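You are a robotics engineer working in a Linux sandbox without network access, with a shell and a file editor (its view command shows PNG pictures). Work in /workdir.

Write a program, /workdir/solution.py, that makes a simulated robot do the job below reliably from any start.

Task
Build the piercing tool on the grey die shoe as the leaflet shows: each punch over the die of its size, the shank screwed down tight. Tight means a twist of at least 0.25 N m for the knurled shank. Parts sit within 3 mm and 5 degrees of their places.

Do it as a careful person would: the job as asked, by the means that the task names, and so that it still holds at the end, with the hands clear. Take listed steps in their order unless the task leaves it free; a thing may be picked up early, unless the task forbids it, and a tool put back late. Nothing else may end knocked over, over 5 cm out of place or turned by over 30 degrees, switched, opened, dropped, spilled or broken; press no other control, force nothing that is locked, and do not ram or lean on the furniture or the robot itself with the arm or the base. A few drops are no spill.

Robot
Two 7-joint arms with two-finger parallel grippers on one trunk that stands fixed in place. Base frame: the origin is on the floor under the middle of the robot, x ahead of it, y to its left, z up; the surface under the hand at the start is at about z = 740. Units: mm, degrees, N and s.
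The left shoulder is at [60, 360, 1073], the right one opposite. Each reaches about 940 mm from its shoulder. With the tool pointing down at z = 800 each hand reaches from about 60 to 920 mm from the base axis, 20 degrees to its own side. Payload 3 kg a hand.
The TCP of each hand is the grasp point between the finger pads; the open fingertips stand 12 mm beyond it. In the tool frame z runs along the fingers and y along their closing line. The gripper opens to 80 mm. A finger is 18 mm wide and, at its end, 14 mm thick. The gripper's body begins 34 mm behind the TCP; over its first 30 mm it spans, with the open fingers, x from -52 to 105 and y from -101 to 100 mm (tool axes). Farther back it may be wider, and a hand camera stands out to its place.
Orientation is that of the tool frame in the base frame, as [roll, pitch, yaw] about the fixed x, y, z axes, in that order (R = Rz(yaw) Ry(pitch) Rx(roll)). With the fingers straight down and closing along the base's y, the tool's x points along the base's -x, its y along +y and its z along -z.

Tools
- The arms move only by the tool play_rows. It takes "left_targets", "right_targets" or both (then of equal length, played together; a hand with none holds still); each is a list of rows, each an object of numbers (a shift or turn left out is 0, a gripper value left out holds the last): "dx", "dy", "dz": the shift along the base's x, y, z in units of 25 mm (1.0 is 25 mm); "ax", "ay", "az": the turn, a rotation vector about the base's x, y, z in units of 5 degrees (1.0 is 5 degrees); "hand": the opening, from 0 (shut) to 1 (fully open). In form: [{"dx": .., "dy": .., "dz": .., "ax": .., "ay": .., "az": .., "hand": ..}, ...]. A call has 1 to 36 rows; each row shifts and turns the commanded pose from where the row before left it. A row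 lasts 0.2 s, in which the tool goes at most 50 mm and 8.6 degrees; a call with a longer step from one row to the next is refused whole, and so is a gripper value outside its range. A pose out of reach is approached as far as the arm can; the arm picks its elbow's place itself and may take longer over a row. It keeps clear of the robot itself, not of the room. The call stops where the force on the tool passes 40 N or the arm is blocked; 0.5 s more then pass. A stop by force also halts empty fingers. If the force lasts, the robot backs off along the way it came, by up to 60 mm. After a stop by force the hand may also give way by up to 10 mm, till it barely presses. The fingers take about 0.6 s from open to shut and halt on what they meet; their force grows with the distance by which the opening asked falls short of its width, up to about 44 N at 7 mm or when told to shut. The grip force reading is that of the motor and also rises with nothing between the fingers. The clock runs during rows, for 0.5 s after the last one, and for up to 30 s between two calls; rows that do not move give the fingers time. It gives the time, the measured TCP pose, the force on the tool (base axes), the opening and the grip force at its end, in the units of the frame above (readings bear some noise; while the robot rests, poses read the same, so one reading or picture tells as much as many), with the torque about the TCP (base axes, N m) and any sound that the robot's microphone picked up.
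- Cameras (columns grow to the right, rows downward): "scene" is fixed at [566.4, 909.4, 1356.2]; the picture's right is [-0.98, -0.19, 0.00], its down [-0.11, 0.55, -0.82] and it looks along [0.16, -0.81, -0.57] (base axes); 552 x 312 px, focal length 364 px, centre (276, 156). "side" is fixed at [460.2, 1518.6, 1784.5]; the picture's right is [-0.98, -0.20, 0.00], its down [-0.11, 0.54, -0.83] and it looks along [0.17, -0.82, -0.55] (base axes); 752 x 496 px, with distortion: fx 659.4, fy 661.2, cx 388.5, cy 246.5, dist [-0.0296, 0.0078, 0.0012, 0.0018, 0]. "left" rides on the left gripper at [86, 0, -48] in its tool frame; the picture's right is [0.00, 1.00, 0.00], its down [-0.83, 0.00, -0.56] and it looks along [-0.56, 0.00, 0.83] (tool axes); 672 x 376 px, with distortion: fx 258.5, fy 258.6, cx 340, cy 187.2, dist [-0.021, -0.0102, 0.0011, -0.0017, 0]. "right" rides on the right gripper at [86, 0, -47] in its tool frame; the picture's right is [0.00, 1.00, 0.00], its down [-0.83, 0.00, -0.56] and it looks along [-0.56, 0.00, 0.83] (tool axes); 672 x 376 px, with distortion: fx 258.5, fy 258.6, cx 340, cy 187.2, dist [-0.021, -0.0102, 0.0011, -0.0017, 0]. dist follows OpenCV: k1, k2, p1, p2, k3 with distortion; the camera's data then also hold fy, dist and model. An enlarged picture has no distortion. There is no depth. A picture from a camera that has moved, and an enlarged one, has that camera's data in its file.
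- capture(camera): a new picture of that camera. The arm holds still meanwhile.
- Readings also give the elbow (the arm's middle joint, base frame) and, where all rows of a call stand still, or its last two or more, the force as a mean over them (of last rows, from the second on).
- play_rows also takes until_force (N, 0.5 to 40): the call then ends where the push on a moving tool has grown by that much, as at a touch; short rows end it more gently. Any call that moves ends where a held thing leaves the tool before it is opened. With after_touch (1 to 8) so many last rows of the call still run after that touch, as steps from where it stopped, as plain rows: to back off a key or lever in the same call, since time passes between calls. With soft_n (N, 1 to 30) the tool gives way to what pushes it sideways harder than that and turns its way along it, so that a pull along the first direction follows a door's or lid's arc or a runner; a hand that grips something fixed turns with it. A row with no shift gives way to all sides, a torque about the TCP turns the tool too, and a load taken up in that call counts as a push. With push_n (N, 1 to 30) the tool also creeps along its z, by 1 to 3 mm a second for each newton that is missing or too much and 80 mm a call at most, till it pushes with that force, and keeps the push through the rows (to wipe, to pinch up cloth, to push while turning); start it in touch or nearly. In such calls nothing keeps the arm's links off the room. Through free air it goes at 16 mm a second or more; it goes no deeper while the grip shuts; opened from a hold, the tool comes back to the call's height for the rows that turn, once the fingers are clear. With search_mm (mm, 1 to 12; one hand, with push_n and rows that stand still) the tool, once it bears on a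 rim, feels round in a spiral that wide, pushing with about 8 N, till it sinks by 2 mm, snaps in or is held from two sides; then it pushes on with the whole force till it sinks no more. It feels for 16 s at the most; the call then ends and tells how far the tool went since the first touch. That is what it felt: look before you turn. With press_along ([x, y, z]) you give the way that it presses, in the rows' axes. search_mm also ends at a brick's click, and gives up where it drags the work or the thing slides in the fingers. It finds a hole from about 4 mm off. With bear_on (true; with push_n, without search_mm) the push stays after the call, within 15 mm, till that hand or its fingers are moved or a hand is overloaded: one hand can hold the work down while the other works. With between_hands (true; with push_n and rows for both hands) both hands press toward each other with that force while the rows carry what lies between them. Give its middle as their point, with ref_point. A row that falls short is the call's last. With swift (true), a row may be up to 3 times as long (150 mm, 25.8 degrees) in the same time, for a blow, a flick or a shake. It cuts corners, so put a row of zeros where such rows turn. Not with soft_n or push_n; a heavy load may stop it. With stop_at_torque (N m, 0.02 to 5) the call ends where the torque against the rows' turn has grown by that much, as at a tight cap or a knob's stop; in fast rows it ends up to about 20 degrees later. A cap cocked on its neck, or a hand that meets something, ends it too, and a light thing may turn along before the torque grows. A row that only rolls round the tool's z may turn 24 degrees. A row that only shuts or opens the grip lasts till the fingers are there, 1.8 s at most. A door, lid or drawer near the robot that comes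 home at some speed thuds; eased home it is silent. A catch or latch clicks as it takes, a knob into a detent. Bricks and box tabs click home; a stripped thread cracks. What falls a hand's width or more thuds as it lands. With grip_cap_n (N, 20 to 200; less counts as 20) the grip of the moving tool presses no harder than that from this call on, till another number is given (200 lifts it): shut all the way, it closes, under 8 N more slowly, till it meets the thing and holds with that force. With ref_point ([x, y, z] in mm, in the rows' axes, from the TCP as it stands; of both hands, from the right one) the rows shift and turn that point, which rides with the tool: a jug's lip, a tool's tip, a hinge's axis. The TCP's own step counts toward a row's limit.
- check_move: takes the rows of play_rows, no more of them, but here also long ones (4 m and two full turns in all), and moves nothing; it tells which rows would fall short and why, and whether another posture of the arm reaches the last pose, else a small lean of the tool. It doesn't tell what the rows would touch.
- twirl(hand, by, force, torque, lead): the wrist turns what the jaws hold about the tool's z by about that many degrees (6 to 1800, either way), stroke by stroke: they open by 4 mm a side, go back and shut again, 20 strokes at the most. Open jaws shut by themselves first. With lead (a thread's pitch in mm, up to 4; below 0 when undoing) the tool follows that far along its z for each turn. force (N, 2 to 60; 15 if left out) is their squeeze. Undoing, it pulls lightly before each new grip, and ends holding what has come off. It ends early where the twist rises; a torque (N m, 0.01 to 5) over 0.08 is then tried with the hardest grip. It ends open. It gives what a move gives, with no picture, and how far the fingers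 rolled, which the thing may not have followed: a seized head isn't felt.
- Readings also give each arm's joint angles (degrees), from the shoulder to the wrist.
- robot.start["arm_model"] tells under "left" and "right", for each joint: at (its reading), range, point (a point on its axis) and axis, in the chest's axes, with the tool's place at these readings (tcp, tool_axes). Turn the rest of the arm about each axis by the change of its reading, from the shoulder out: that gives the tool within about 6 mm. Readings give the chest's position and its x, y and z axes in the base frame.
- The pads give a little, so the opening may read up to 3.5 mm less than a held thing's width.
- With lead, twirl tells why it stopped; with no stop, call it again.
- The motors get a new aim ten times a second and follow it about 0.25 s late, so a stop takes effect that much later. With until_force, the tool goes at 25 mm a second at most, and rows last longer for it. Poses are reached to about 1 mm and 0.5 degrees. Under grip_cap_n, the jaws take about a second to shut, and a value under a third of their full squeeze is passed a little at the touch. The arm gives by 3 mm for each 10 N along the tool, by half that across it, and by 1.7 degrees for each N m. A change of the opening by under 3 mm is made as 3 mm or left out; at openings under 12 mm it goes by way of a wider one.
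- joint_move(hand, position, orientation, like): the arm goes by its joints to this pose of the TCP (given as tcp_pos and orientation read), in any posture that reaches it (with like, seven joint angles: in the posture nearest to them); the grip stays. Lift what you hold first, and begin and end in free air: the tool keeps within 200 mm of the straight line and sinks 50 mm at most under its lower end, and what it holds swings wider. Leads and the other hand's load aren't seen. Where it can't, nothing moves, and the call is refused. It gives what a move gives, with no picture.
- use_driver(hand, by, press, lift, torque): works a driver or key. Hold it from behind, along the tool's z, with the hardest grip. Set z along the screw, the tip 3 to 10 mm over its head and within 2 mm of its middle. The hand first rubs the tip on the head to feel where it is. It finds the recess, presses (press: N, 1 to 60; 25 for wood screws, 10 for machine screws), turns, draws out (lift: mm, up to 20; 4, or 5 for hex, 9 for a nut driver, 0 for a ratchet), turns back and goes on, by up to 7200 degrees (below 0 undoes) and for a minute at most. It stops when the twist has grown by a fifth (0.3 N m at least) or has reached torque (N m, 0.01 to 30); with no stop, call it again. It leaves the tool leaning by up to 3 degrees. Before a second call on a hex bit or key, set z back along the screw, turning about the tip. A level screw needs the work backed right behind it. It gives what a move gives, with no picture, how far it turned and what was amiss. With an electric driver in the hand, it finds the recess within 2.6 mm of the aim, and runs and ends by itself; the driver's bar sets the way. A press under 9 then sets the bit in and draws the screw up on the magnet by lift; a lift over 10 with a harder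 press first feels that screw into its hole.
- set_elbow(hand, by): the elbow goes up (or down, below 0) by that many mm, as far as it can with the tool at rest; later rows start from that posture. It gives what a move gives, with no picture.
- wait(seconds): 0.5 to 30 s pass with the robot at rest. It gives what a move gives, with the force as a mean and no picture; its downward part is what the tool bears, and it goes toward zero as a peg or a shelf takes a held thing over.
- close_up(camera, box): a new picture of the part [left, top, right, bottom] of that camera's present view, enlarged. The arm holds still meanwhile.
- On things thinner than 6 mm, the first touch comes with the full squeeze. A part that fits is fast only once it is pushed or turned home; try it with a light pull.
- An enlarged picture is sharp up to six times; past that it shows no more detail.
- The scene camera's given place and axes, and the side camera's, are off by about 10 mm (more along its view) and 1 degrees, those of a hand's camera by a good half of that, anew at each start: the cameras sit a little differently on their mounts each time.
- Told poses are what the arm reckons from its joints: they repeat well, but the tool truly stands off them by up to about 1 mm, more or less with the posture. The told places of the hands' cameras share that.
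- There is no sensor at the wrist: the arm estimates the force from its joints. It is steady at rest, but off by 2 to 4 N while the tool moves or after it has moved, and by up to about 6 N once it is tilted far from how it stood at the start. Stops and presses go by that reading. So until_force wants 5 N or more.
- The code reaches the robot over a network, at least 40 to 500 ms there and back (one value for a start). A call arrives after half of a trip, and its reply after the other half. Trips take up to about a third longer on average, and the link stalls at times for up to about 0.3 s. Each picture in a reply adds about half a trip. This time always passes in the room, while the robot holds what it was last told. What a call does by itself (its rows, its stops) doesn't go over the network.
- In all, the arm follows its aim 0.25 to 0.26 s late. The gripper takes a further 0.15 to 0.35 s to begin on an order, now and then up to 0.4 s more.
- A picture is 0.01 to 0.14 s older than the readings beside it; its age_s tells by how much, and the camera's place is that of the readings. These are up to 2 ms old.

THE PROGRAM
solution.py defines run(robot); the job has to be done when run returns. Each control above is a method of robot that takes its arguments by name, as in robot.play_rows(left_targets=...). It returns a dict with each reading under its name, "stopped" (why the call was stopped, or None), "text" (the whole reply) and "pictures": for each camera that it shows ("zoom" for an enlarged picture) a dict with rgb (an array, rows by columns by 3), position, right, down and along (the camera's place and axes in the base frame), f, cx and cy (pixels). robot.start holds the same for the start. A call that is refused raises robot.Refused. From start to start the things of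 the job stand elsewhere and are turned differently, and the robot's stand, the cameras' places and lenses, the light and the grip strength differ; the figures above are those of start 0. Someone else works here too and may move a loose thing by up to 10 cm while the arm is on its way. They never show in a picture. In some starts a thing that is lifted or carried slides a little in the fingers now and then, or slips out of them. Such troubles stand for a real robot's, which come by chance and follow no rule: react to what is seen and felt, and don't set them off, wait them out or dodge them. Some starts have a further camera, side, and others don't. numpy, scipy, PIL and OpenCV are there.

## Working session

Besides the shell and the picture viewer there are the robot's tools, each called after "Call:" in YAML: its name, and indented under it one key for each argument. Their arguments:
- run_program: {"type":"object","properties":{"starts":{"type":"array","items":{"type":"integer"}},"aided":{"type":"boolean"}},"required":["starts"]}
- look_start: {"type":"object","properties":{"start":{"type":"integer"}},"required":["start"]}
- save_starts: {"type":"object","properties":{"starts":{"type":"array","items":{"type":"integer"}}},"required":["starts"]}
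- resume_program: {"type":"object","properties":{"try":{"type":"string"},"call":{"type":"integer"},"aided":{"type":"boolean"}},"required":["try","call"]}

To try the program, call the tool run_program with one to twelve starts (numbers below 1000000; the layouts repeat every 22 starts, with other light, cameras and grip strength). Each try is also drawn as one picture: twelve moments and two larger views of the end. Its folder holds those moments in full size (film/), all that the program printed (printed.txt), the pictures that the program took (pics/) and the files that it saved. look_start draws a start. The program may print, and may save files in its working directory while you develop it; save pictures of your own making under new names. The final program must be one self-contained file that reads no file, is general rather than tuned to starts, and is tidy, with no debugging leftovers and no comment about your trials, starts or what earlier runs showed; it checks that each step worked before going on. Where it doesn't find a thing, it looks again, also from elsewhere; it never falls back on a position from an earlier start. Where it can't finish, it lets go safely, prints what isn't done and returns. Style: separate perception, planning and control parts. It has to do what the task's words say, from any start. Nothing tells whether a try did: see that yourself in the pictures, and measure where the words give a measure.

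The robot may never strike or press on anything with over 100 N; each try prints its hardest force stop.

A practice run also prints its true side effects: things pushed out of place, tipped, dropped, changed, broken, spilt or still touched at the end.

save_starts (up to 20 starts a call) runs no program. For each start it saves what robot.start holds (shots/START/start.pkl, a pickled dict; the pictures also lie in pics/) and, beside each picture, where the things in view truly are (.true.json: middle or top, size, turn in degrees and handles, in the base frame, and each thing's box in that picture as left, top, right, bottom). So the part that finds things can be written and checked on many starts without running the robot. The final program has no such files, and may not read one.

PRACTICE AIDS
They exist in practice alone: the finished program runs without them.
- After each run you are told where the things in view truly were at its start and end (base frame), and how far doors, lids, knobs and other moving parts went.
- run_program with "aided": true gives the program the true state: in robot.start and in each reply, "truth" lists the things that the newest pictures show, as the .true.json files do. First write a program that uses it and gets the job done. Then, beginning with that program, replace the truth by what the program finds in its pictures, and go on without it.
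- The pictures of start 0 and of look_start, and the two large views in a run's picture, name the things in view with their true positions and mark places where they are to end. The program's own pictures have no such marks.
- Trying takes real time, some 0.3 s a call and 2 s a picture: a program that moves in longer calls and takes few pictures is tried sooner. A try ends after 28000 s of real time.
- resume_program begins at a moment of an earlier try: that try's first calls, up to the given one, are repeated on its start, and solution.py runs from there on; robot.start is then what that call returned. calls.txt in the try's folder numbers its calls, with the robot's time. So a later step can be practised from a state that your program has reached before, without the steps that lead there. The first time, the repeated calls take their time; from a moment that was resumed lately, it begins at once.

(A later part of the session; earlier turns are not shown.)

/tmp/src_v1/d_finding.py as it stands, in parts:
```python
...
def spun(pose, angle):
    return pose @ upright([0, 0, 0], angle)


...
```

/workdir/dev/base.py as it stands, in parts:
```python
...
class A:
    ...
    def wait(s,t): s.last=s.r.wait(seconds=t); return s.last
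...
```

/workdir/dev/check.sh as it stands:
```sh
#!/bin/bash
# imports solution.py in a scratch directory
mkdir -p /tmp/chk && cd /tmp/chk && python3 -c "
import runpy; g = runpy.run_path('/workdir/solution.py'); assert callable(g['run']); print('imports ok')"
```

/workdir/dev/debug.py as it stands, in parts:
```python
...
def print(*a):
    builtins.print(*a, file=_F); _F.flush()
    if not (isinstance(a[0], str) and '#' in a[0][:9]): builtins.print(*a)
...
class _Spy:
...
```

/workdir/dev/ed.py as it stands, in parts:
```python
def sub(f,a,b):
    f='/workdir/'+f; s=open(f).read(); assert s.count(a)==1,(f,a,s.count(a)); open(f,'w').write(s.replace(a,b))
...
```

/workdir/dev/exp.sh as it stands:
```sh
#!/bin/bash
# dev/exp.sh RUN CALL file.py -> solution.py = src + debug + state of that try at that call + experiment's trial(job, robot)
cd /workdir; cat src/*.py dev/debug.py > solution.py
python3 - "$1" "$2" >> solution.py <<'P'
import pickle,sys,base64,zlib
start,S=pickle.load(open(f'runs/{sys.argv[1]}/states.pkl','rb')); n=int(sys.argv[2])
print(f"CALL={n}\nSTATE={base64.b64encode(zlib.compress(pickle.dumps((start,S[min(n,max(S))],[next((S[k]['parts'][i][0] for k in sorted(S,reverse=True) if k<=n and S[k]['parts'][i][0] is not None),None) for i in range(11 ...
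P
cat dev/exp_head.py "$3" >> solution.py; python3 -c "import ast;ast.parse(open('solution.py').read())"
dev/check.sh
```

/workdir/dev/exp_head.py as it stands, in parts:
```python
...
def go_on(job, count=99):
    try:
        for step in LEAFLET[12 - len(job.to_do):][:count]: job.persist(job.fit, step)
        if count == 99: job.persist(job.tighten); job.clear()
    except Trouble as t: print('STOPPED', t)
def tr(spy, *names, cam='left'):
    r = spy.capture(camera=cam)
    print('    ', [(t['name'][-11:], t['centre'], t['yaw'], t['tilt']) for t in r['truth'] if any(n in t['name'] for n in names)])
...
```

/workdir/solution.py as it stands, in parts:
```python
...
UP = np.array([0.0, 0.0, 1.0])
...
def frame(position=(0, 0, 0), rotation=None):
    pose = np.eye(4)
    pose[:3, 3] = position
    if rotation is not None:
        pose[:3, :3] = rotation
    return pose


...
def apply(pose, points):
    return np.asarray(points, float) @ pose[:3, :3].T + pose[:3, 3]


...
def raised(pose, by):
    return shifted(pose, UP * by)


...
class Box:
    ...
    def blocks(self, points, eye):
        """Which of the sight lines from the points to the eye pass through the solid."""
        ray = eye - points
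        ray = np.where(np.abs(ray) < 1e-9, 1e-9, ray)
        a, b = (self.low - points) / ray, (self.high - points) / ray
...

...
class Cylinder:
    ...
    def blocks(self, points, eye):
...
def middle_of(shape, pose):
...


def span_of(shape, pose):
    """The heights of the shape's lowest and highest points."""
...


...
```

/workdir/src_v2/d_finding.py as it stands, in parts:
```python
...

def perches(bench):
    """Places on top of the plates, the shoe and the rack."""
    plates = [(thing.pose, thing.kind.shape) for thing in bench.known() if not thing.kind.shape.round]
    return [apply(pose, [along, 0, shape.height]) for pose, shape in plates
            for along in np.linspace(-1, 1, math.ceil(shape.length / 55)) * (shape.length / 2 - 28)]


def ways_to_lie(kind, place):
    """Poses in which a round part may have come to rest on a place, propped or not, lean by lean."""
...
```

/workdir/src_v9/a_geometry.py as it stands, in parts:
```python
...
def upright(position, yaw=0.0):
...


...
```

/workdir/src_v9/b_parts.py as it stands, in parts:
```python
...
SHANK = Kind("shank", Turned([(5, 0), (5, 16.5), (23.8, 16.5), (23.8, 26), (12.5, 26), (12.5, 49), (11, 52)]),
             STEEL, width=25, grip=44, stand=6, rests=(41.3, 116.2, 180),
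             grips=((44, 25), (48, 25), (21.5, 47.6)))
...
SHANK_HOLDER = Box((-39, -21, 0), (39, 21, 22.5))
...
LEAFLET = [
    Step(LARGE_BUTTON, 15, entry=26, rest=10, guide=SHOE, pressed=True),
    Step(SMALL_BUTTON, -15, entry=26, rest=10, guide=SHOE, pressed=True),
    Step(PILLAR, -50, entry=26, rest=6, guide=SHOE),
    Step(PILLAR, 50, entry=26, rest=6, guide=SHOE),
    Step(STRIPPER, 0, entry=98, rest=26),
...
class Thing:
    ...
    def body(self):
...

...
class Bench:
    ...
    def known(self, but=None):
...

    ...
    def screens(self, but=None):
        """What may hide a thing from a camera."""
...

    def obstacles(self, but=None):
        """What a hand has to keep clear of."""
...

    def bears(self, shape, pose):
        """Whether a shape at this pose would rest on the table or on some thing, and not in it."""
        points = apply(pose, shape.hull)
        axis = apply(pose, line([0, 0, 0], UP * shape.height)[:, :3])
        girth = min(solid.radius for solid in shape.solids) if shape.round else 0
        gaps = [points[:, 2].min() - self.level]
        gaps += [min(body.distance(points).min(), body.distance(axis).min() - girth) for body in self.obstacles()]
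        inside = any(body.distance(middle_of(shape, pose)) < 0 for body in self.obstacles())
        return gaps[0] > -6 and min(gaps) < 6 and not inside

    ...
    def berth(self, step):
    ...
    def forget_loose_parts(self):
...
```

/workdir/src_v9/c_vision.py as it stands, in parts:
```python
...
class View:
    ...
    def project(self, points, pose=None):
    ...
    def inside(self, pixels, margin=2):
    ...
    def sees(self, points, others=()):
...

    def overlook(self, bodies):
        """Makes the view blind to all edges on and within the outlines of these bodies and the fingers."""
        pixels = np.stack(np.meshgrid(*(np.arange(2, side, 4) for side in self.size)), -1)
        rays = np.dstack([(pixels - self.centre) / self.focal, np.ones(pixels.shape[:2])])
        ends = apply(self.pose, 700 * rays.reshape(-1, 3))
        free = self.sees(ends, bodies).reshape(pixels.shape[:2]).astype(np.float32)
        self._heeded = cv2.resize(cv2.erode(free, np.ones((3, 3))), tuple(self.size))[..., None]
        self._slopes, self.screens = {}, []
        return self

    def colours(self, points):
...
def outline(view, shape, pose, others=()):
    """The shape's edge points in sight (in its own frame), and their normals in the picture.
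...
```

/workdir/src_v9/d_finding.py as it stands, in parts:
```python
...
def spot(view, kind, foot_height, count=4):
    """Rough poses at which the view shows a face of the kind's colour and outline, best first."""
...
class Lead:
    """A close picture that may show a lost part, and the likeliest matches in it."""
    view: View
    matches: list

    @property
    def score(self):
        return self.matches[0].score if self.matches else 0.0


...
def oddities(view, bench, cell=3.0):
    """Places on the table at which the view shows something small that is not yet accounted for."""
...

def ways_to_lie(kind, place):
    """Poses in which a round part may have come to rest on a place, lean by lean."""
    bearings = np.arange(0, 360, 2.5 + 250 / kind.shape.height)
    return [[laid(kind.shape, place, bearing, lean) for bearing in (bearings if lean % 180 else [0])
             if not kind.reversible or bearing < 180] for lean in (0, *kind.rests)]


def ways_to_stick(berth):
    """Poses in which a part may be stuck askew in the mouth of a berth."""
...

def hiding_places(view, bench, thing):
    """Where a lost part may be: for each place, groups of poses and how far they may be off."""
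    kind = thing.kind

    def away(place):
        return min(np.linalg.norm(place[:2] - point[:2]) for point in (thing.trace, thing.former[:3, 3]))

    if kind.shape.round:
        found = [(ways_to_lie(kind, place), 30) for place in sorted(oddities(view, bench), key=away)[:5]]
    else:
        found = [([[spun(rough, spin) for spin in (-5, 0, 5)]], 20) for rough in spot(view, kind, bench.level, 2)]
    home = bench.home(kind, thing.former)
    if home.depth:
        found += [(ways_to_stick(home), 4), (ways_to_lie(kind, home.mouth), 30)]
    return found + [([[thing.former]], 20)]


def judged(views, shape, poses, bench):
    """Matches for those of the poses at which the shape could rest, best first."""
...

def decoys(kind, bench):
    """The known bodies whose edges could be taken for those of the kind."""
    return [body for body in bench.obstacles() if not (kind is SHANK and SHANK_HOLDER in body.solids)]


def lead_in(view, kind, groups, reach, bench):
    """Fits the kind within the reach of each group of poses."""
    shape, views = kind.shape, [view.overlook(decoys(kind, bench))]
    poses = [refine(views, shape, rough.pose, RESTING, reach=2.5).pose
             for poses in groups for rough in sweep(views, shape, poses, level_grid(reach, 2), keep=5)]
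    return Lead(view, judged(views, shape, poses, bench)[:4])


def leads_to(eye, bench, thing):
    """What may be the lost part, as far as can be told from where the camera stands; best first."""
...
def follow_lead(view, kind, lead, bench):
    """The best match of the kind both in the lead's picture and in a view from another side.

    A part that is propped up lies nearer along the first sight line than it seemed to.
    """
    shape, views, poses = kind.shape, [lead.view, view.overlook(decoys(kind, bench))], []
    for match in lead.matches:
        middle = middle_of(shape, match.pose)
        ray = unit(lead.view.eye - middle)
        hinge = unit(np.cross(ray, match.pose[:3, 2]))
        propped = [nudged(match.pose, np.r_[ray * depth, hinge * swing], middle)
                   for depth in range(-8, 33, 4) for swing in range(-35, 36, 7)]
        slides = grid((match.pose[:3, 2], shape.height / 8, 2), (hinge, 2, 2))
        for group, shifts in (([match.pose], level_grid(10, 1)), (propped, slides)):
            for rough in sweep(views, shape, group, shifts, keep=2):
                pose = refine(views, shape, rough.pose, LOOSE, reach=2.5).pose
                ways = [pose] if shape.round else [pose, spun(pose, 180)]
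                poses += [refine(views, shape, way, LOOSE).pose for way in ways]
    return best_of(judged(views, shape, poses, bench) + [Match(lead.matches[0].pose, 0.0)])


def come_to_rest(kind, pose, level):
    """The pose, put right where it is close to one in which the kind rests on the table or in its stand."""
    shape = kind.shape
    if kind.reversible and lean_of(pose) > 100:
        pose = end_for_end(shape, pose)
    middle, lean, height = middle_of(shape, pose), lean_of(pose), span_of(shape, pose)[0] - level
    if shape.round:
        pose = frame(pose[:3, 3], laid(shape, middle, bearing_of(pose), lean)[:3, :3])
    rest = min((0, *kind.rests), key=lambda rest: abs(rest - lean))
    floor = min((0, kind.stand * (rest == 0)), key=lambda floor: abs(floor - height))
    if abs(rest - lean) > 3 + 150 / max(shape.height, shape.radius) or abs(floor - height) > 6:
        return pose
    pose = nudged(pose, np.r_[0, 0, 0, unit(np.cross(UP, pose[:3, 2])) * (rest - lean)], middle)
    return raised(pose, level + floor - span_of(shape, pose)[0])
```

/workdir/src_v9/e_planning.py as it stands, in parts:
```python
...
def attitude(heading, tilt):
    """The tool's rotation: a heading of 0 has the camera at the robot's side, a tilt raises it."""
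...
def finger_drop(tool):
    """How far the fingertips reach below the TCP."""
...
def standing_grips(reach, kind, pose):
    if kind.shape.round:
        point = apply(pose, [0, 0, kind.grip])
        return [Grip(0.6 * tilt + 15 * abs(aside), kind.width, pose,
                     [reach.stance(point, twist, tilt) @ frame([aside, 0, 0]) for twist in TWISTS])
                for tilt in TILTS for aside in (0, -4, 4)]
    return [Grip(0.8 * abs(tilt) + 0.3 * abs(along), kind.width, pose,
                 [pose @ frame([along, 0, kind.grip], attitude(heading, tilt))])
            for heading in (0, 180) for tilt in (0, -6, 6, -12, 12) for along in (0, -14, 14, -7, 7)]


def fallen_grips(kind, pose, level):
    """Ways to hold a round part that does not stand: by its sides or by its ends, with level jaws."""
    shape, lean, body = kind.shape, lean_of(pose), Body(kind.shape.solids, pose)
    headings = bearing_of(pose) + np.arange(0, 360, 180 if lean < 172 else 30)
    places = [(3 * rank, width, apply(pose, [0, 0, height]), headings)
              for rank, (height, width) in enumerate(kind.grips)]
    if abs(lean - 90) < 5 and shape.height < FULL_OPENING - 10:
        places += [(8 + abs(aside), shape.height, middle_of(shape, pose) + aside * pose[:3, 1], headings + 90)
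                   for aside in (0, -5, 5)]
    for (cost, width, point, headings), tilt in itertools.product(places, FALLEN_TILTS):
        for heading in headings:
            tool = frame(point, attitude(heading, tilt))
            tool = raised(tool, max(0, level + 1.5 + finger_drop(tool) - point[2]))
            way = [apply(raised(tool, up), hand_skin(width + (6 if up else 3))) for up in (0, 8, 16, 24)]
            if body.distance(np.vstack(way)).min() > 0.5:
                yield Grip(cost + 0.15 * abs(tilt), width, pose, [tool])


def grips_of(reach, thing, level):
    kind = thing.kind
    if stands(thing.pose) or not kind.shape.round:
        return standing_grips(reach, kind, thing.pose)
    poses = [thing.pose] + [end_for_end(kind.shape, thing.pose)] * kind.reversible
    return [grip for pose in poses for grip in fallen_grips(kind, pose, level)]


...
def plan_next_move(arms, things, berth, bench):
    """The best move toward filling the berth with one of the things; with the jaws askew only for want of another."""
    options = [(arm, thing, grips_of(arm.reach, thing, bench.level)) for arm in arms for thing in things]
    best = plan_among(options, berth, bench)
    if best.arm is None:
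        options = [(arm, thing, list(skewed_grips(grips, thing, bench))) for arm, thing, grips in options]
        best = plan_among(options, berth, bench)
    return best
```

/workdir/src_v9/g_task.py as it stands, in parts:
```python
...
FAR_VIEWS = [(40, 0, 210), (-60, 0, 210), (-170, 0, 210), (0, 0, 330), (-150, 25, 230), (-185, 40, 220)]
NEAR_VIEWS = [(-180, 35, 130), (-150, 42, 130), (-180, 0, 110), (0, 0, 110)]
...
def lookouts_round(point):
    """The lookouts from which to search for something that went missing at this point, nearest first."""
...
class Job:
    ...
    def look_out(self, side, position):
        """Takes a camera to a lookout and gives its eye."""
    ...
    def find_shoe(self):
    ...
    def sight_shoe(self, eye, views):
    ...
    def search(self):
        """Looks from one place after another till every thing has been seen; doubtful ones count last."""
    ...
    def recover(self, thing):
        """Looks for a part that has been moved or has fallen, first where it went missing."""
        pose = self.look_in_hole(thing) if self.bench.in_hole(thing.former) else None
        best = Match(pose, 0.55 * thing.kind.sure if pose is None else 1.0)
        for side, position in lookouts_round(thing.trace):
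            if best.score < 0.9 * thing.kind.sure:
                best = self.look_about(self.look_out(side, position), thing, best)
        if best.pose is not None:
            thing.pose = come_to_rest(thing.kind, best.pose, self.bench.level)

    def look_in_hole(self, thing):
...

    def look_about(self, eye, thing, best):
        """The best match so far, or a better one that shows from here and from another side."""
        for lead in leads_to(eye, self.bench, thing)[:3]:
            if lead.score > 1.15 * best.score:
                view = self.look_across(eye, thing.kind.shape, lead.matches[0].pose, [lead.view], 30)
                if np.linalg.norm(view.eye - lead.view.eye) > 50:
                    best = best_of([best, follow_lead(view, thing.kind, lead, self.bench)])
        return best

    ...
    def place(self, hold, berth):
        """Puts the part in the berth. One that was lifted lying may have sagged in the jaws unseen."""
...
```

```bash
cd /workdir && cat src/f_control.py; cat dev/logs.py; cat dev/t36.py
```

```text
# ----------------------------------------------------------------------------------------------
# Control: moving an arm and its jaws
# ----------------------------------------------------------------------------------------------

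STILL = {"dx": 0.0}
MOST_ROWS = 36
LONGEST_STROKE, WRING_STROKE = 272, 80


class Link:
    """Passes orders to the robot and keeps its newest readings."""

    def __init__(self, robot):
        self.robot, self.readings = robot, robot.start

    def order(self, control, **arguments):
        try:
            self.readings = getattr(self.robot, control)(**arguments)
        except self.robot.Refused as refusal:
            raise Trouble(f"the robot refused an order: {refusal}") from refusal
        return self.readings


def row_between(start, end):
    shift = (end[:3, 3] - start[:3, 3]) / 25
    spin = turn_vector(end[:3, :3] @ start[:3, :3].T) / 5
    return dict(zip(("dx", "dy", "dz", "ax", "ay", "az"), map(float, (*shift, *spin))))


class Arm:
    def __init__(self, link, side):
        self.link, self.side = link, side
        self.reach = Reach(link.readings, side)

    def reading(self, name):
        return np.array(self.link.readings[f"{self.side}_{name}"], float)

    @property
    def pose(self):
        rotation = Rotation.from_euler("xyz", self.reading("orientation"), degrees=True)
        return frame(self.reading("tcp_pos"), rotation.as_matrix())

    @property
    def height(self):
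        return self.reading("tcp_pos")[2]

    @property
    def width(self):
        return float(self.reading("grip_width"))

    def play(self, rows, **options):
        return self.link.order("play_rows", **{f"{self.side}_targets": rows}, **options)

    def rows_to(self, targets, pace):
        poses = [self.pose]
        for target in targets:
            if max(gap_between(poses[-1], target)) > 0.05:
                poses += self.reach.path(poses[-1], target, pace) + [target]
        return list(map(row_between, poses, poses[1:])) or [dict(STILL)]

    def move(self, *targets, pace=35, opening=None, **options):
        """Goes straight from target to target; it is trouble if the arm is stopped or falls short."""
        rows = self.rows_to(targets, pace)
        if opening is not None:
            rows[0]["hand"] = opening / FULL_OPENING
        for first in range(0, len(rows), MOST_ROWS):
            reply = self.play(rows[first:first + MOST_ROWS], **options)
            if reply["stopped"]:
                raise Trouble(f"the {self.side} arm was stopped: {reply['stopped']}")
        shift, spin = gap_between(self.pose, targets[-1])
        if shift > 6 or spin > 4:
            raise Trouble(f"the {self.side} arm fell short by {shift:.0f} mm and {spin:.0f} degrees")

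    def travel(self, target, floor, opening=None, load=()):
        """Goes up, across with the hand and its load above that height, and down to the target."""
        ceiling = floor + max(hang(self.pose, load), hang(target, load))
        up, over = (raised(pose, max(0, ceiling - pose[2, 3])) for pose in (self.pose, target))
        self.move(up, over, target, opening=opening)

    def rise(self, to, pace=10):
        """Goes straight up to that height of the TCP."""
        if to > self.height:
            self.move(raised(self.pose, to - self.height), pace=pace)

    def settle(self, target, within=0.35):
        for _ in range(4):
            shift, spin = gap_between(self.pose, target)
            if shift < 2 * within and spin < within and np.linalg.norm((self.pose - target)[:2, 3]) < within:
                break
            self.move(target, pace=10)

    def lower(self, start, distance):
        """Goes straight down from that pose, by the distance or till it meets something."""
        self.play(self.rows_to([start, raised(start, -distance)], pace=5)[:MOST_ROWS], until_force=8)

    def set_jaws(self, opening):
        for _ in range(3):
            self.play([{"hand": min(opening / FULL_OPENING, 1.0)}, STILL, STILL])
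            if self.width > opening - 3.5:
                break

    def grip(self, width):
        """Shuts the jaws on a thing of that width, with a halt just before they meet it."""
        for _ in range(3):
            near = [{"hand": (width + 2.5) / FULL_OPENING}, STILL] if self.width > width + 6 else []
            if not self.play(near + [{"hand": 0.0}] + [STILL] * 5)["stopped"]:
                break

    def grips(self, width):
        return abs(self.width - width + 0.6) < 2.5 and self.reading("grip_force") > 10

    def bear_down(self, rows, force):
        """Plays the rows while the hand pushes down with that force and gives way sideways."""
        return self.play(rows, push_n=float(np.clip(force, 1, 30)), press_along=[0, 0, -1], soft_n=2)

    def push(self, force, distance=0.0):
        """Creeps down by about that distance, till it bears with that force."""
        self.bear_down([STILL] * int(min(MOST_ROWS, 7 + distance / 2.2)), force)

    def back_off(self):
        """Eases a push off, which first only unbends the arm, till the hand has come clear."""
        clear = self.height + 1.5
        for _ in range(3):
            if self.height < clear:
                self.play([{"dz": 0.35}] * 2)

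    def feel_for_hole(self, force, within):
        """Feels round in a spiral while it pushes down; tells whether the tool sank into a hole."""
        reply = self.play([STILL] * 4, push_n=float(np.clip(force, 1, 30)), press_along=[0, 0, -1], search_mm=within)
        return "sank" in (reply["stopped"] or "")

    def screw_on(self, angle, force):
        """Turns the hand clockwise about the vertical while it bears down with that force."""
        count = math.ceil(angle / 5)
        self.bear_down([{"az": -angle / count / 5}] * count, force)

    def rows_to_roll(self, angle):
        count = math.ceil(abs(angle) / 20)
        return [row_between(self.pose, spun(self.pose, angle / count))] * count + [STILL]

    def run_down(self, width, angle):
        """Screws in what stands between the jaws by that angle, in as few strokes as the wrist allows."""
        start, opening, count = self.pose, self.width, math.ceil(angle / LONGEST_STROKE)
        stroke = angle / count
        for turned in np.arange(count) * stroke:
            if turned:
                self.move(spun(raised(start, -turned / 360 * THREAD_PITCH), stroke))
                self.play(self.rows_to_roll(-stroke))
            self.grip(width)
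            stopped = not self.grips(width) or self.bear_down(self.rows_to_roll(stroke), 3)["stopped"]
            self.set_jaws(opening)
            if stopped:
                break

    def wring(self, width, torque):
        """Grips, turns clockwise bit by bit till that torque has shown four times, and lets go.

        Gives the highest torque that lasted over three steps, as single readings scatter.
        """
        opening, turned = self.width, 0
        self.grip(width)
        moments = [self.reading("moment")[2]]
        while turned < WRING_STROKE and sum(moment - moments[0] > torque for moment in moments) < 4:
            step = 5 if moments[-1] - moments[0] < torque / 3 else 2
            self.play([{"az": -step / 10}] * 2 + [STILL] * 3)
            moments.append(self.reading("moment")[2])
            turned += step
        self.set_jaws(opening)
        unloaded = (moments[0] + self.reading("moment")[2]) / 2
        return np.convolve(moments, np.ones(3) / 3, "valid").max() - unloaded

    def let_go(self):
        """Lowers what is still between the jaws till it bears on something, and opens them."""
        if self.width > 4 and self.grips(self.width):
            self.lower(self.pose, self.height - TABLE_HEIGHT)
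            self.set_jaws(self.width + RELEASE)


exec(open('/workdir/dev/lib.py').read())
import hashlib, os
def bodies(spec):
    return [Body([globals()[n](**d) for n,d in sol], pose) for pose,sol in spec]
KINDS={k.name:k for k in globals().values() if isinstance(k,Kind)}
def load_log(run):
    run=glob.glob(f'/workdir/runs/{run}*')[0]
    cache=run+'/md5.pkl'
    if os.path.exists(cache): md=pickle.load(open(cache,'rb'))
    else:
        md={hashlib.md5(np.ascontiguousarray(cv2.imread(f)[...,::-1]).tobytes()).hexdigest():f for f in glob.glob(run+'/pics/*.png')}
        pickle.dump(md,open(cache,'wb'))
    L=pickle.load(open(run+'/log.pkl','rb'))
    for e in L: e['file']=md.get(e['md5'])
    return L
def view_of(e):
    v=View.__new__(View); v.__dict__.update(e['view']); v.screens=bodies(e['view']['screens']); v._slopes={}; v._heeded=1.0
    v.rgb=np.ascontiguousarray(cv2.imread(e['file'])[...,::-1]); return v
exec(open('/workdir/dev/t35.py').read().split("def one")[0])
for n,k,p,bs in ((3,9,(861.7,-3.4),[53]),(12,3,(905,-37),[0]),(14,2,(871,1),[60,150])):
    b,t=stage(n,k); arms=arms_of(n); berth=b.berth(LEAFLET[k])
    for br in bs:
        t.pose=laid(t.kind.shape,np.array([*p,740.]),br,t.kind.rests[0]); t0=time.time()
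        g=plan_next_move(arms,[t],berth,b)
        print(n,t.kind.name,br,'none' if g.arm is None else tell(g,b)+' STOP'*(g.berth is not berth)+f' skew {g.grip.skew}',f'{time.time()-t0:.1f}')
```

```bash
cd /workdir && cat > /tmp/e1.py <<'E'
exec(open('/workdir/dev/ed.py').read())
sub('src/c_vision.py','''    def overlook(self, bodies):
        """Makes the view blind to all edges on and within the outlines of these bodies and the fingers."""
        pixels = np.stack(np.meshgrid(*(np.arange(2, side, 4) for side in self.size)), -1)
        rays = np.dstack([(pixels - self.centre) / self.focal, np.ones(pixels.shape[:2])])
        ends = apply(self.pose, 700 * rays.reshape(-1, 3))
        free = self.sees(ends, bodies).reshape(pixels.shape[:2]).astype(np.float32)
        self._heeded = cv2.resize(cv2.erode(free, np.ones((3, 3))), tuple(self.size))[..., None]
        self._slopes, self.screens = {}, []
        return self
''','''    def overlook(self, bodies, points):
        """Makes the view blind to edges at these points, and within the outlines of these bodies and the fingers."""
        pixels = np.stack(np.meshgrid(*(np.arange(2, side, 4) for side in self.size)), -1)
        rays = np.dstack([(pixels - self.centre) / self.focal, np.ones(pixels.shape[:2])])
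        ends = apply(self.pose, 700 * rays.reshape(-1, 3))
        free = self.sees(ends, bodies).reshape(pixels.shape[:2]).astype(np.float32)
        heeded = cv2.resize(cv2.erode(free, np.ones((3, 3))), tuple(self.size))
        for pixel, scale in zip(self.project(points), self.scale(points)):
            if self.inside(pixel):
                cv2.circle(heeded, np.rint(pixel).astype(int).tolist(), math.ceil(1.5 * scale), 0, cv2.FILLED)
        self._heeded, self._slopes, self.screens = heeded[..., None], {}, []
        return self
''')
sub('src/b_parts.py','''    def bears(self, shape, pose):''','''    def flats(self):
        """The things with a flat face, on which a part may come to lie."""
        return [thing for thing in self.known() if not thing.kind.shape.round]

    def floor_under(self, point):
        """The height of the table under a point, or of the face of a flat thing that is there."""
        return max([span_of(thing.kind.shape, thing.pose)[1] for thing in self.flats()
                    if thing.body.blocks(point[None], point * [1, 1, 0])[0]] + [self.level])

    def bears(self, shape, pose):''')
sub('src/d_finding.py','''    view: View
    matches: list

''','''    view: View
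    matches: list
    floor: float    # the height of what it would lie on

''')
sub('src/d_finding.py','''def ways_to_lie(kind, place):''','''def perches(bench):
    """Places on the uncovered faces of the flat things."""
    places = [apply(thing.pose, [third * thing.kind.shape.length / 3, 0, thing.kind.shape.height])
              for thing in bench.flats() for third in (-1, 0, 1)]
    return [place for place in places if bench.floor_under(place + 100 * UP) < place[2] + 3]


def ways_to_lie(kind, place):''')
sub('src/d_finding.py','''    """Where a lost part may be: for each place, groups of poses and how far they may be off."""
''','''    """Where a lost part may be: for each place, groups of poses, how far they may be off and their floor."""
''')
sub('src/d_finding.py','''    if kind.shape.round:
        found = [(ways_to_lie(kind, place), 30) for place in sorted(oddities(view, bench), key=away)[:5]]
    else:
        found = [([[spun(rough, spin) for spin in (-5, 0, 5)]], 20) for rough in spot(view, kind, bench.level, 2)]
    home = bench.home(kind, thing.former)
    if home.depth:
        found += [(ways_to_stick(home), 4), (ways_to_lie(kind, home.mouth), 30)]
    return found + [([[thing.former]], 20)]
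''','''    if kind.shape.round:
        places = sorted(oddities(view, bench), key=away)[:5]
        places += sorted(perches(bench), key=lambda place: np.linalg.norm((place - thing.trace)[:2]))[:5 * thorough]
        found = [(ways_to_lie(kind, place), 30, place[2]) for place in places]
    else:
        found = [([[spun(rough, spin) for spin in (-5, 0, 5)]], 20, level) for rough in spot(view, kind, level, 2)]
    home = bench.home(kind, thing.former)
    if home.depth:
        found += [(ways_to_stick(home), 4, level), (ways_to_lie(kind, home.mouth), 30, level)]
    return found + [([[thing.former]], 20, level)]
''')
sub('src/d_finding.py','''def hiding_places(view, bench, thing):''','''def hiding_places(view, bench, thing, thorough):''')
sub('src/d_finding.py','''how far they may be off and their floor."""
    kind = thing.kind
''','''how far they may be off and their floor.

    Only a thorough search takes in the faces of other things.
    """
    kind, level = thing.kind, bench.level
''')
sub('src/d_finding.py','''def decoys(kind, bench):
    """The known bodies whose edges could be taken for those of the kind."""
    return [body for body in bench.obstacles() if not (kind is SHANK and SHANK_HOLDER in body.solids)]


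def lead_in(view, kind, groups, reach, bench):
    """Fits the kind within the reach of each group of poses."""
    shape, views = kind.shape, [view.overlook(decoys(kind, bench))]
''','''def blinkered(view, kind, floor, bench):
    """The view, blind to what could be taken for the kind: to known things, or under the floor to their edges."""
    low = [thing for thing in bench.known() if span_of(thing.kind.shape, thing.pose)[1] < floor + 3]
    edges = [apply(thing.pose, outline(view, thing.kind.shape, thing.pose, bench.screens(but=thing))[0])
             for thing in low]
    bodies = [body for body in bench.obstacles() if not any(body.pose is thing.pose for thing in low)
              and not (kind is SHANK and SHANK_HOLDER in body.solids)]
    return view.overlook(bodies, np.vstack([np.zeros((0, 3))] + edges))


def lead_in(view, kind, groups, reach, floor, bench):
    """Fits the kind within the reach of each group of poses."""
    shape, views = kind.shape, [blinkered(view, kind, floor, bench)]
''')
sub('src/d_finding.py','''    return Lead(view, judged(views, shape, poses, bench)[:4])


def leads_to(eye, bench, thing):''','''    return Lead(view, judged(views, shape, poses, bench)[:4], floor)


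def leads_to(eye, bench, thing, thorough):''')
sub('src/d_finding.py','''kind, groups, reach, bench)
             for groups, reach in hiding_places(view, bench, thing)
''','''kind, groups, reach, floor, bench)
             for groups, reach, floor in hiding_places(view, bench, thing, thorough)
''')
sub('src/d_finding.py','''[lead.view, view.overlook(decoys(kind, bench))]''','''[lead.view, blinkered(view, kind, lead.floor, bench)]''')
sub('src/g_task.py','''        for side, position in lookouts_round(thing.trace):
            if best.score < 0.9 * thing.kind.sure:
                best = self.look_about(self.look_out(side, position), thing, best)
        if best.pose is not None:
            thing.pose = come_to_rest(thing.kind, best.pose, self.bench.level)
''','''        for thorough, (side, position) in itertools.product((False, True), lookouts_round(thing.trace)):
            if best.score < 0.9 * thing.kind.sure:
                best = self.look_about(self.look_out(side, position), thing, best, thorough)
        if best.pose is not None:
            floor = self.bench.floor_under(middle_of(thing.kind.shape, best.pose))
            thing.pose = come_to_rest(thing.kind, best.pose, self.bench.level, floor)
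''')
sub('src/g_task.py','''    def look_about(self, eye, thing, best):''','''    def look_about(self, eye, thing, best, thorough):''')
sub('src/g_task.py','''leads_to(eye, self.bench, thing)[:3]''','''leads_to(eye, self.bench, thing, thorough)[:3]''')
sub('src/d_finding.py','''def come_to_rest(kind, pose, level):
    """The pose, put right where it is close to one in which the kind rests on the table or in its stand."""
    shape = kind.shape
''','''def come_to_rest(kind, pose, bench):
    """The pose, put right where it is close to one in which the kind rests on something flat or in its stand."""
    shape, level = kind.shape, bench.level
''')
sub('src/d_finding.py','''    floor = min((0, kind.stand * (rest == 0)), key=lambda floor: abs(floor - height))
''','''    floors = (0, kind.stand * (rest == 0), bench.floor_under(middle) - level)
    floor = min(floors, key=lambda floor: abs(floor - height))
''')
sub('src/g_task.py','''            floor = self.bench.floor_under(middle_of(thing.kind.shape, best.pose))
            thing.pose = come_to_rest(thing.kind, best.pose, self.bench.level, floor)
''','''            thing.pose = come_to_rest(thing.kind, best.pose, self.bench)
''')
sub('src/e_planning.py','''def fallen_grips(kind, pose, level):''','''def fallen_grips(kind, pose, bench):''')
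sub('src/e_planning.py','''        for heading in headings:
            tool = frame(point, attitude(heading, tilt))
            tool = raised(tool, max(0, level + 1.5 + finger_drop(tool) - point[2]))
''','''        floor = bench.floor_under(point)
        for heading in headings:
            tool = frame(point, attitude(heading, tilt))
            tool = raised(tool, max(0, floor + 1.5 + finger_drop(tool) - point[2]))
''')
sub('src/e_planning.py','''def grips_of(reach, thing, level):''','''def grips_of(reach, thing, bench):''')
sub('src/e_planning.py','''fallen_grips(kind, pose, level)]''','''fallen_grips(kind, pose, bench)]''')
sub('src/e_planning.py','''grips_of(arm.reach, thing, bench.level)''','''grips_of(arm.reach, thing, bench)''')
E
python /tmp/e1.py; dev/build.sh; awk 'length>120' solution.py; cat dev/t35.py | head -30; cat dev/drops.py; nproc
```

```text
2200 solution.py
imports ok
exec(open('/workdir/dev/t7.py').read().split("if __name__")[0])
from multiprocessing import Pool
def stage(n,k):
    b=bench_of(n)
    for step in LEAFLET[:k]:
        t=next(t for t in b.parts if t.kind is step.kind and not t.fitted); t.pose=b.berth(step).pose; t.fitted=True
    return b,next(t for t in b.parts if t.kind is LEAFLET[k].kind and not t.fitted)
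def can(arms,b,t,skews):
    obs=b.obstacles(but=t)
    for g in grips_of(arms[0].reach,t,b.level):
        for s in skews:
            tool=spun(g.tools[0],s) if False else frame(g.tools[0][:3,3],turn(UP*s)@g.tools[0][:3,:3])
            op=round(g.width/math.cos(math.radians(s))+24*abs(math.tan(math.radians(s))))+6
            for a in arms:
                if a.reach.strain(tool,60)<math.inf and crowding(tool,op,b,obs)<math.inf: return True
    return False
def one(i):
    r=np.random.default_rng(i); k=r.choice([2,3,8,9]); b,t=stage(0,k); arms=arms_of(0)
    while True:
        p=np.array([r.uniform(680,930),r.uniform(-300,120),740]); t.pose=laid(t.kind.shape,p,r.uniform(0,360),t.kind.rests[0])
        if min(o.distance(apply(t.pose,t.kind.shape.hull)).min() for o in b.obstacles(but=t))>0 and min(o.distance(apply(t.pose,line([0,0,0],UP*t.kind.shape.height)[:,:3])).min() for o in b.obstacles(but=t))>6: break
    return p[0],can(arms,b,t,[0]),can(arms,b,t,[0,20,-20]),can(arms,b,t,[0,20,-20,38,-38])
with Pool(2) as P: R=np.array(P.map(one,range(240)),float)
for lo,hi in((680,760),(760,820),(820,880),(880,930)):
    m=(R[:,0]>=lo)&(R[:,0]<hi); print(lo,hi,m.sum(),R[m,1:].mean(0))


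# ---- practice drops (development only)
_carry, _play, _run2 = Job.carry, Arm.play, run
def _carry2(self, hold, berth):
    step = 12 - len(self.to_do)
    if step in DBG['drops']:
        DBG['drops'].remove(step); rng = DBG['rng']; arm = hold.arm
        arm.rise(arm.height + rng.uniform(18, 36), pace=7)
        arm.move(nudged(arm.pose, np.r_[rng.normal(0, 3, 2), 0, rng.normal(0, 3 if hold.kind.stand else 14 if hold.kind.shape.round else 2, 3)], arm.pose[:3, 3]))
        d = rng.normal(0, 0.45, 2) - [0.2, 0]
        arm.play([{'hand': (arm.width + 8) / 80, 'dx': float(d[0]), 'dy': float(d[1]), 'dz': 0.05}] * 3 + [{'dz': 1.0}] * 2 + [STILL] * 3)
        print('PRACTICE DROP', self.to_do[0]); hold.thing.trace = arm.pose[:3, 3]
        raise Trouble('dropped')
    _carry(self, hold, berth)
Job.carry = _carry2
def run(robot):
    rng = DBG['rng'] = np.random.default_rng(int(abs(sum(robot.start['left_tcp_pos'])) * 10) + SEED)
    DBG['drops'] = set(int(i) for i in rng.choice(STEPS, COUNT, replace=False))
    _run2(robot)
2
```

```bash
cd /workdir && awk '$2>175 && $2<258' runs/072_start234/calls.txt | awk '{printf "%s %s %s; ", $1,$2,substr($4,1,5)}'; ls runs/072_start234; sed -n 1,30p dev/lib.py | cut -c1-220
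```

```text
103 175.1 play_; 104 177.2 play_; 105 184.6 play_; 106 186.6 play_; 107 188.7 play_; 108 190.7 play_; 109 192.7 play_; 110 194.3 play_; 111 195.8 play_; 112 197.3 play_; 113 198.3 play_; 114 201.8 play_; 115 204.4 play_; 116 205.4 play_; 117 206.9 play_; 118 208.7 play_; 119 208.8 close; 120 212.7 play_; 121 212.8 close; 122 213.9 play_; 123 215.6 play_; 124 216.6 play_; 125 217.8 play_; 126 220.2 play_; 127 220.4 close; 128 222.1 play_; 129 226.0 play_; 130 226.1 close; 131 226.4 close; 132 227.8 play_; 133 228.8 play_; 134 229.9 play_; 135 230.9 play_; 136 233.0 play_; 137 237.4 play_; 138 239.4 play_; 139 241.4 play_; 140 243.5 play_; 141 245.5 play_; 142 247.6 play_; 143 249.0 play_; 144 250.5 play_; 145 251.5 play_; 146 252.6 play_; 147 253.6 play_; 148 254.6 play_; calls.txt
film
film.png
pics
printed.txt
solution.py
import glob,pickle,sys
exec(''.join(open(f).read() for f in sorted(glob.glob('/workdir/src/*.py'))))
np.set_printoptions(suppress=True,linewidth=200,precision=2)
def overlay(view,items,k=2,others=()):
    im=cv2.resize(view.rgb[...,::-1],None,fx=k,fy=k,interpolation=cv2.INTER_CUBIC)
    for shape,pose in items:
        p,n=outline(view,shape,pose,others)
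        for u in view.project(apply(pose,p)): cv2.circle(im,tuple(int(round(((c+.5)*k-.5)*16)) for c in u),12,(0,255,0),-1,cv2.LINE_AA,4)
    return im
def tile(ims,cols,out):
    h=max(i.shape[0] for i in ims); w=max(i.shape[1] for i in ims)
    ims=[cv2.copyMakeBorder(i,0,h-i.shape[0],0,w-i.shape[1],0) for i in ims]
    while len(ims)%cols: ims.append(ims[0]*0)
    cv2.imwrite(out,np.vstack([np.hstack(ims[i:i+cols]) for i in range(0,len(ims),cols)]))
import json
def load(path):
    d=json.load(open(path[:-4]+'.json')); d['rgb']=cv2.imread(path)[...,::-1]; return d
```

```bash
cd /workdir && cat > dev/x_fresh.py <<'E'
def restore(robot):
    start, st, FORMER = pickle.loads(zlib.decompress(base64.b64decode(STATE)))
    spy = _Spy(robot); DBG['n'] = CALL
    robot.wait(seconds=3)
    l = robot.capture(camera='left'); r = robot.capture(camera='right')
    spy.start = start | {k: v for k, v in r.items() if k != 'truth'} | {'pictures': {'left': l['pictures']['left'], 'right': r['pictures']['right']}}
    job = Job(spy); b = job.bench
    job.find_shoe()
    for views in (FAR_VIEWS, NEAR_VIEWS):
        for eye in job.eyes.values(): job.sight_shoe(eye, views)
        b.forget_loose_parts()
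        for i in (0, 1): b.parts[i].pose, b.parts[i].fitted = b.berth(LEAFLET[i]).pose, True
        b.parts[2].former, b.parts[2].trace = upright([820, -60, b.level + 4]), np.array(l['left_tcp_pos'])
        job.search()
    print('trace', l['left_tcp_pos'])
    job.to_do = job.to_do[3:]
    return job, spy
def trial(job, spy):
    go_on(job, 2)
    tr(spy, 'pillar', 'button')
E
dev/exp.sh 063_start36 166 dev/x_fresh.py
```

```text
imports ok
```

Call:
resume_program:
  try: "072_start234"
  call: 166
  aided: true

```text
start 234: the program crashed; ended at 295 s after 4 calls; force stops 0; side effects: none; picture: runs/073_start234/film.png
truly, at the start (base frame, mm): stripper plate middle [646.0, 267.0, 747.0], turned -62.0 degrees; top plate middle [753.0, 298.0, 748.0], turned -101.0 degrees; guide pillar middle [820.0, -60.0, 790.0], turned -90.0 degrees; small die button middle [613.0, 5.0, 748.0], turned -91.0 degrees; blue die spring middle [856.0, 345.0, 756.0], turned -80.0 degrees; small punch middle [820.0, -160.0, 777.0], turned -90.0 degrees; guide pillar middle [820.0, -110.0, 790.0], turned -90.0 degrees; large die button middle [745.0, -30.0, 748.0], turned -76.0 degrees; blue die spring middle [769.0, 432.0, 756.0], turned -115.0 degrees; large punch middle [820.0, -210.0, 777.0], turned -90.0 degrees; knurled shank middle [700.0, -180.0, 772.0], turned -90.0 degrees
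truly, at the end (base frame, mm): stripper plate middle [646.0, 267.0, 747.0], turned -62.0 degrees; top plate middle [753.0, 298.0, 748.0], turned -101.0 degrees; guide pillar middle [801.0, 88.0, 774.0], turned 177.0 degrees; small die button middle [790.0, 145.0, 758.0], turned -77.0 degrees; blue die spring middle [856.0, 345.0, 756.0], turned -80.0 degrees; small punch middle [820.0, -160.0, 777.0], turned -90.0 degrees; guide pillar middle [820.0, -110.0, 790.0], turned -90.0 degrees; large die button middle [790.0, 115.0, 758.0], turned -66.0 degrees; blue die spring middle [769.0, 432.0, 756.0], turned -115.0 degrees; large punch middle [820.0, -210.0, 777.0], turned -90.0 degrees; knurled shank middle [700.0, -180.0, 772.0], turned -90.0 degrees; leaflet middle [1025.0, 180.0, 873.0], turned -101.0 degrees
Traceback (most recent call last):
  File "solution.py", line 2319, in run
    try: trial(*restore(robot))
                ~~~~~~~^^^^^^^
  File "solution.py", line 2329, in restore
    job.find_shoe()
    ~~~~~~~~~~~~~^^
  File "solution.py", line 1862, in find_shoe
    eye = self.look_out(side, position)
  File "solution.py", line 1838, in look_out
    self.go(eye.arm, frame(position, attitude(0, 0)), FULL_OPENING)
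    ~~~~~~~^^^^^^^^^^^^^^^^^^^^^^^^^^^^^^^^^^^^^^^^^^^^^^^^^^^^^^^^
  File "solution.py", line 1827, in go
    self.park(other)
    ~~~~~~~~~^^^^^^^
  File "solution.py", line 1833, in park
    arm.travel(arm.reach.stance(place, 0, 0), self.bench.skyline() + 60)
    ~~~~~~~~~~^^^^^^^^^^^^^^^^^^^^^^^^^^^^^^^^^^^^^^^^^^^^^^^^^^^^^^^^^^
  File "solution.py", line 2216, in new
    r = old(*a, **k); after(r, *a, **k); return r
  File "solution.py", line 1649, in travel
    self.move(up, over, target, opening=opening)
    ~~~~~~~~~^^^^^^^^^^^^^^^^^^^^^^^^^^^^^^^^^^^
  File "solution.py", line 1643, in move
    raise Trouble(f"the {self.side} arm fell short by {shift:.0f} mm and {spin:.0f} degrees")
<run_path>.Trouble: the right arm fell short by 175 mm and 9 degrees
```

```bash
cd /workdir && python - <<'E'
s=open('dev/x_fresh.py').read()
s=s.replace("    robot.wait(seconds=3)\n","    w = robot.wait(seconds=3)\n").replace("for k, v in r.items() if k != 'truth'}","for k, v in w.items() if k != 'truth'}").replace("l['left_tcp_pos']","w['left_tcp_pos']")
open('dev/x_fresh.py','w').write(s)
E
dev/exp.sh 063_start36 166 dev/x_fresh.py
```

```text
imports ok
```

Call:
resume_program:
  try: "072_start234"
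  call: 166
  aided: true

```text
start 234: the program crashed; ended at 392 s after 54 calls; force stops 1, the hardest at 77 N; side effects: pt pillar0 is still touched; picture: runs/074_start234/film.png
truly, at the start (base frame, mm): stripper plate middle [646.0, 267.0, 747.0], turned -62.0 degrees; top plate middle [753.0, 298.0, 748.0], turned -101.0 degrees; guide pillar middle [820.0, -60.0, 790.0], turned -90.0 degrees; small die button middle [613.0, 5.0, 748.0], turned -91.0 degrees; blue die spring middle [856.0, 345.0, 756.0], turned -80.0 degrees; small punch middle [820.0, -160.0, 777.0], turned -90.0 degrees; guide pillar middle [820.0, -110.0, 790.0], turned -90.0 degrees; large die button middle [745.0, -30.0, 748.0], turned -76.0 degrees; blue die spring middle [769.0, 432.0, 756.0], turned -115.0 degrees; large punch middle [820.0, -210.0, 777.0], turned -90.0 degrees; knurled shank middle [700.0, -180.0, 772.0], turned -90.0 degrees
truly, at the end (base frame, mm): stripper plate middle [646.0, 267.0, 747.0], turned -62.0 degrees; top plate middle [753.0, 298.0, 748.0], turned -101.0 degrees; guide pillar middle [790.0, 180.0, 792.0], turned -23.0 degrees; small die button middle [790.0, 145.0, 758.0], turned -77.0 degrees; blue die spring middle [856.0, 345.0, 756.0], turned -80.0 degrees; small punch middle [820.0, -160.0, 777.0], turned -90.0 degrees; guide pillar middle [820.0, -110.0, 790.0], turned -90.0 degrees; large die button middle [790.0, 115.0, 758.0], turned -66.0 degrees; blue die spring middle [769.0, 432.0, 756.0], turned -115.0 degrees; large punch middle [820.0, -210.0, 777.0], turned -90.0 degrees; knurled shank middle [700.0, -180.0, 772.0], turned -90.0 degrees; leaflet middle [1025.0, 180.0, 873.0], turned -101.0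 degrees
Traceback (most recent call last):
  File "solution.py", line 2319, in run
    try: trial(*restore(robot))
                ~~~~~~~^^^^^^^
  File "solution.py", line 2331, in restore
    for eye in job.eyes.values(): job.sight_shoe(eye, views)
                                  ~~~~~~~~~~~~~~^^^^^^^^^^^^
  File "solution.py", line 1885, in sight_shoe
    self.go(eye.arm, tool, FULL_OPENING)
    ~~~~~~~^^^^^^^^^^^^^^^^^^^^^^^^^^^^^
  File "solution.py", line 1828, in go
    arm.travel(target, self.bench.skyline() + 22, opening, load)
    ~~~~~~~~~~^^^^^^^^^^^^^^^^^^^^^^^^^^^^^^^^^^^^^^^^^^^^^^^^^^
  File "solution.py", line 2216, in new
    r = old(*a, **k); after(r, *a, **k); return r
  File "solution.py", line 1649, in travel
    self.move(up, over, target, opening=opening)
    ~~~~~~~~~^^^^^^^^^^^^^^^^^^^^^^^^^^^^^^^^^^^
  File "solution.py", line 1640, in move
    raise Trouble(f"the {self.side} arm was stopped: {reply['stopped']}")
<run_path>.Trouble: the left arm was stopped: stopped in row 15 (left hand): the force on the tool passed its limit at 77 N (the readings are from after the stop); the commanded pose is now the measured one
```

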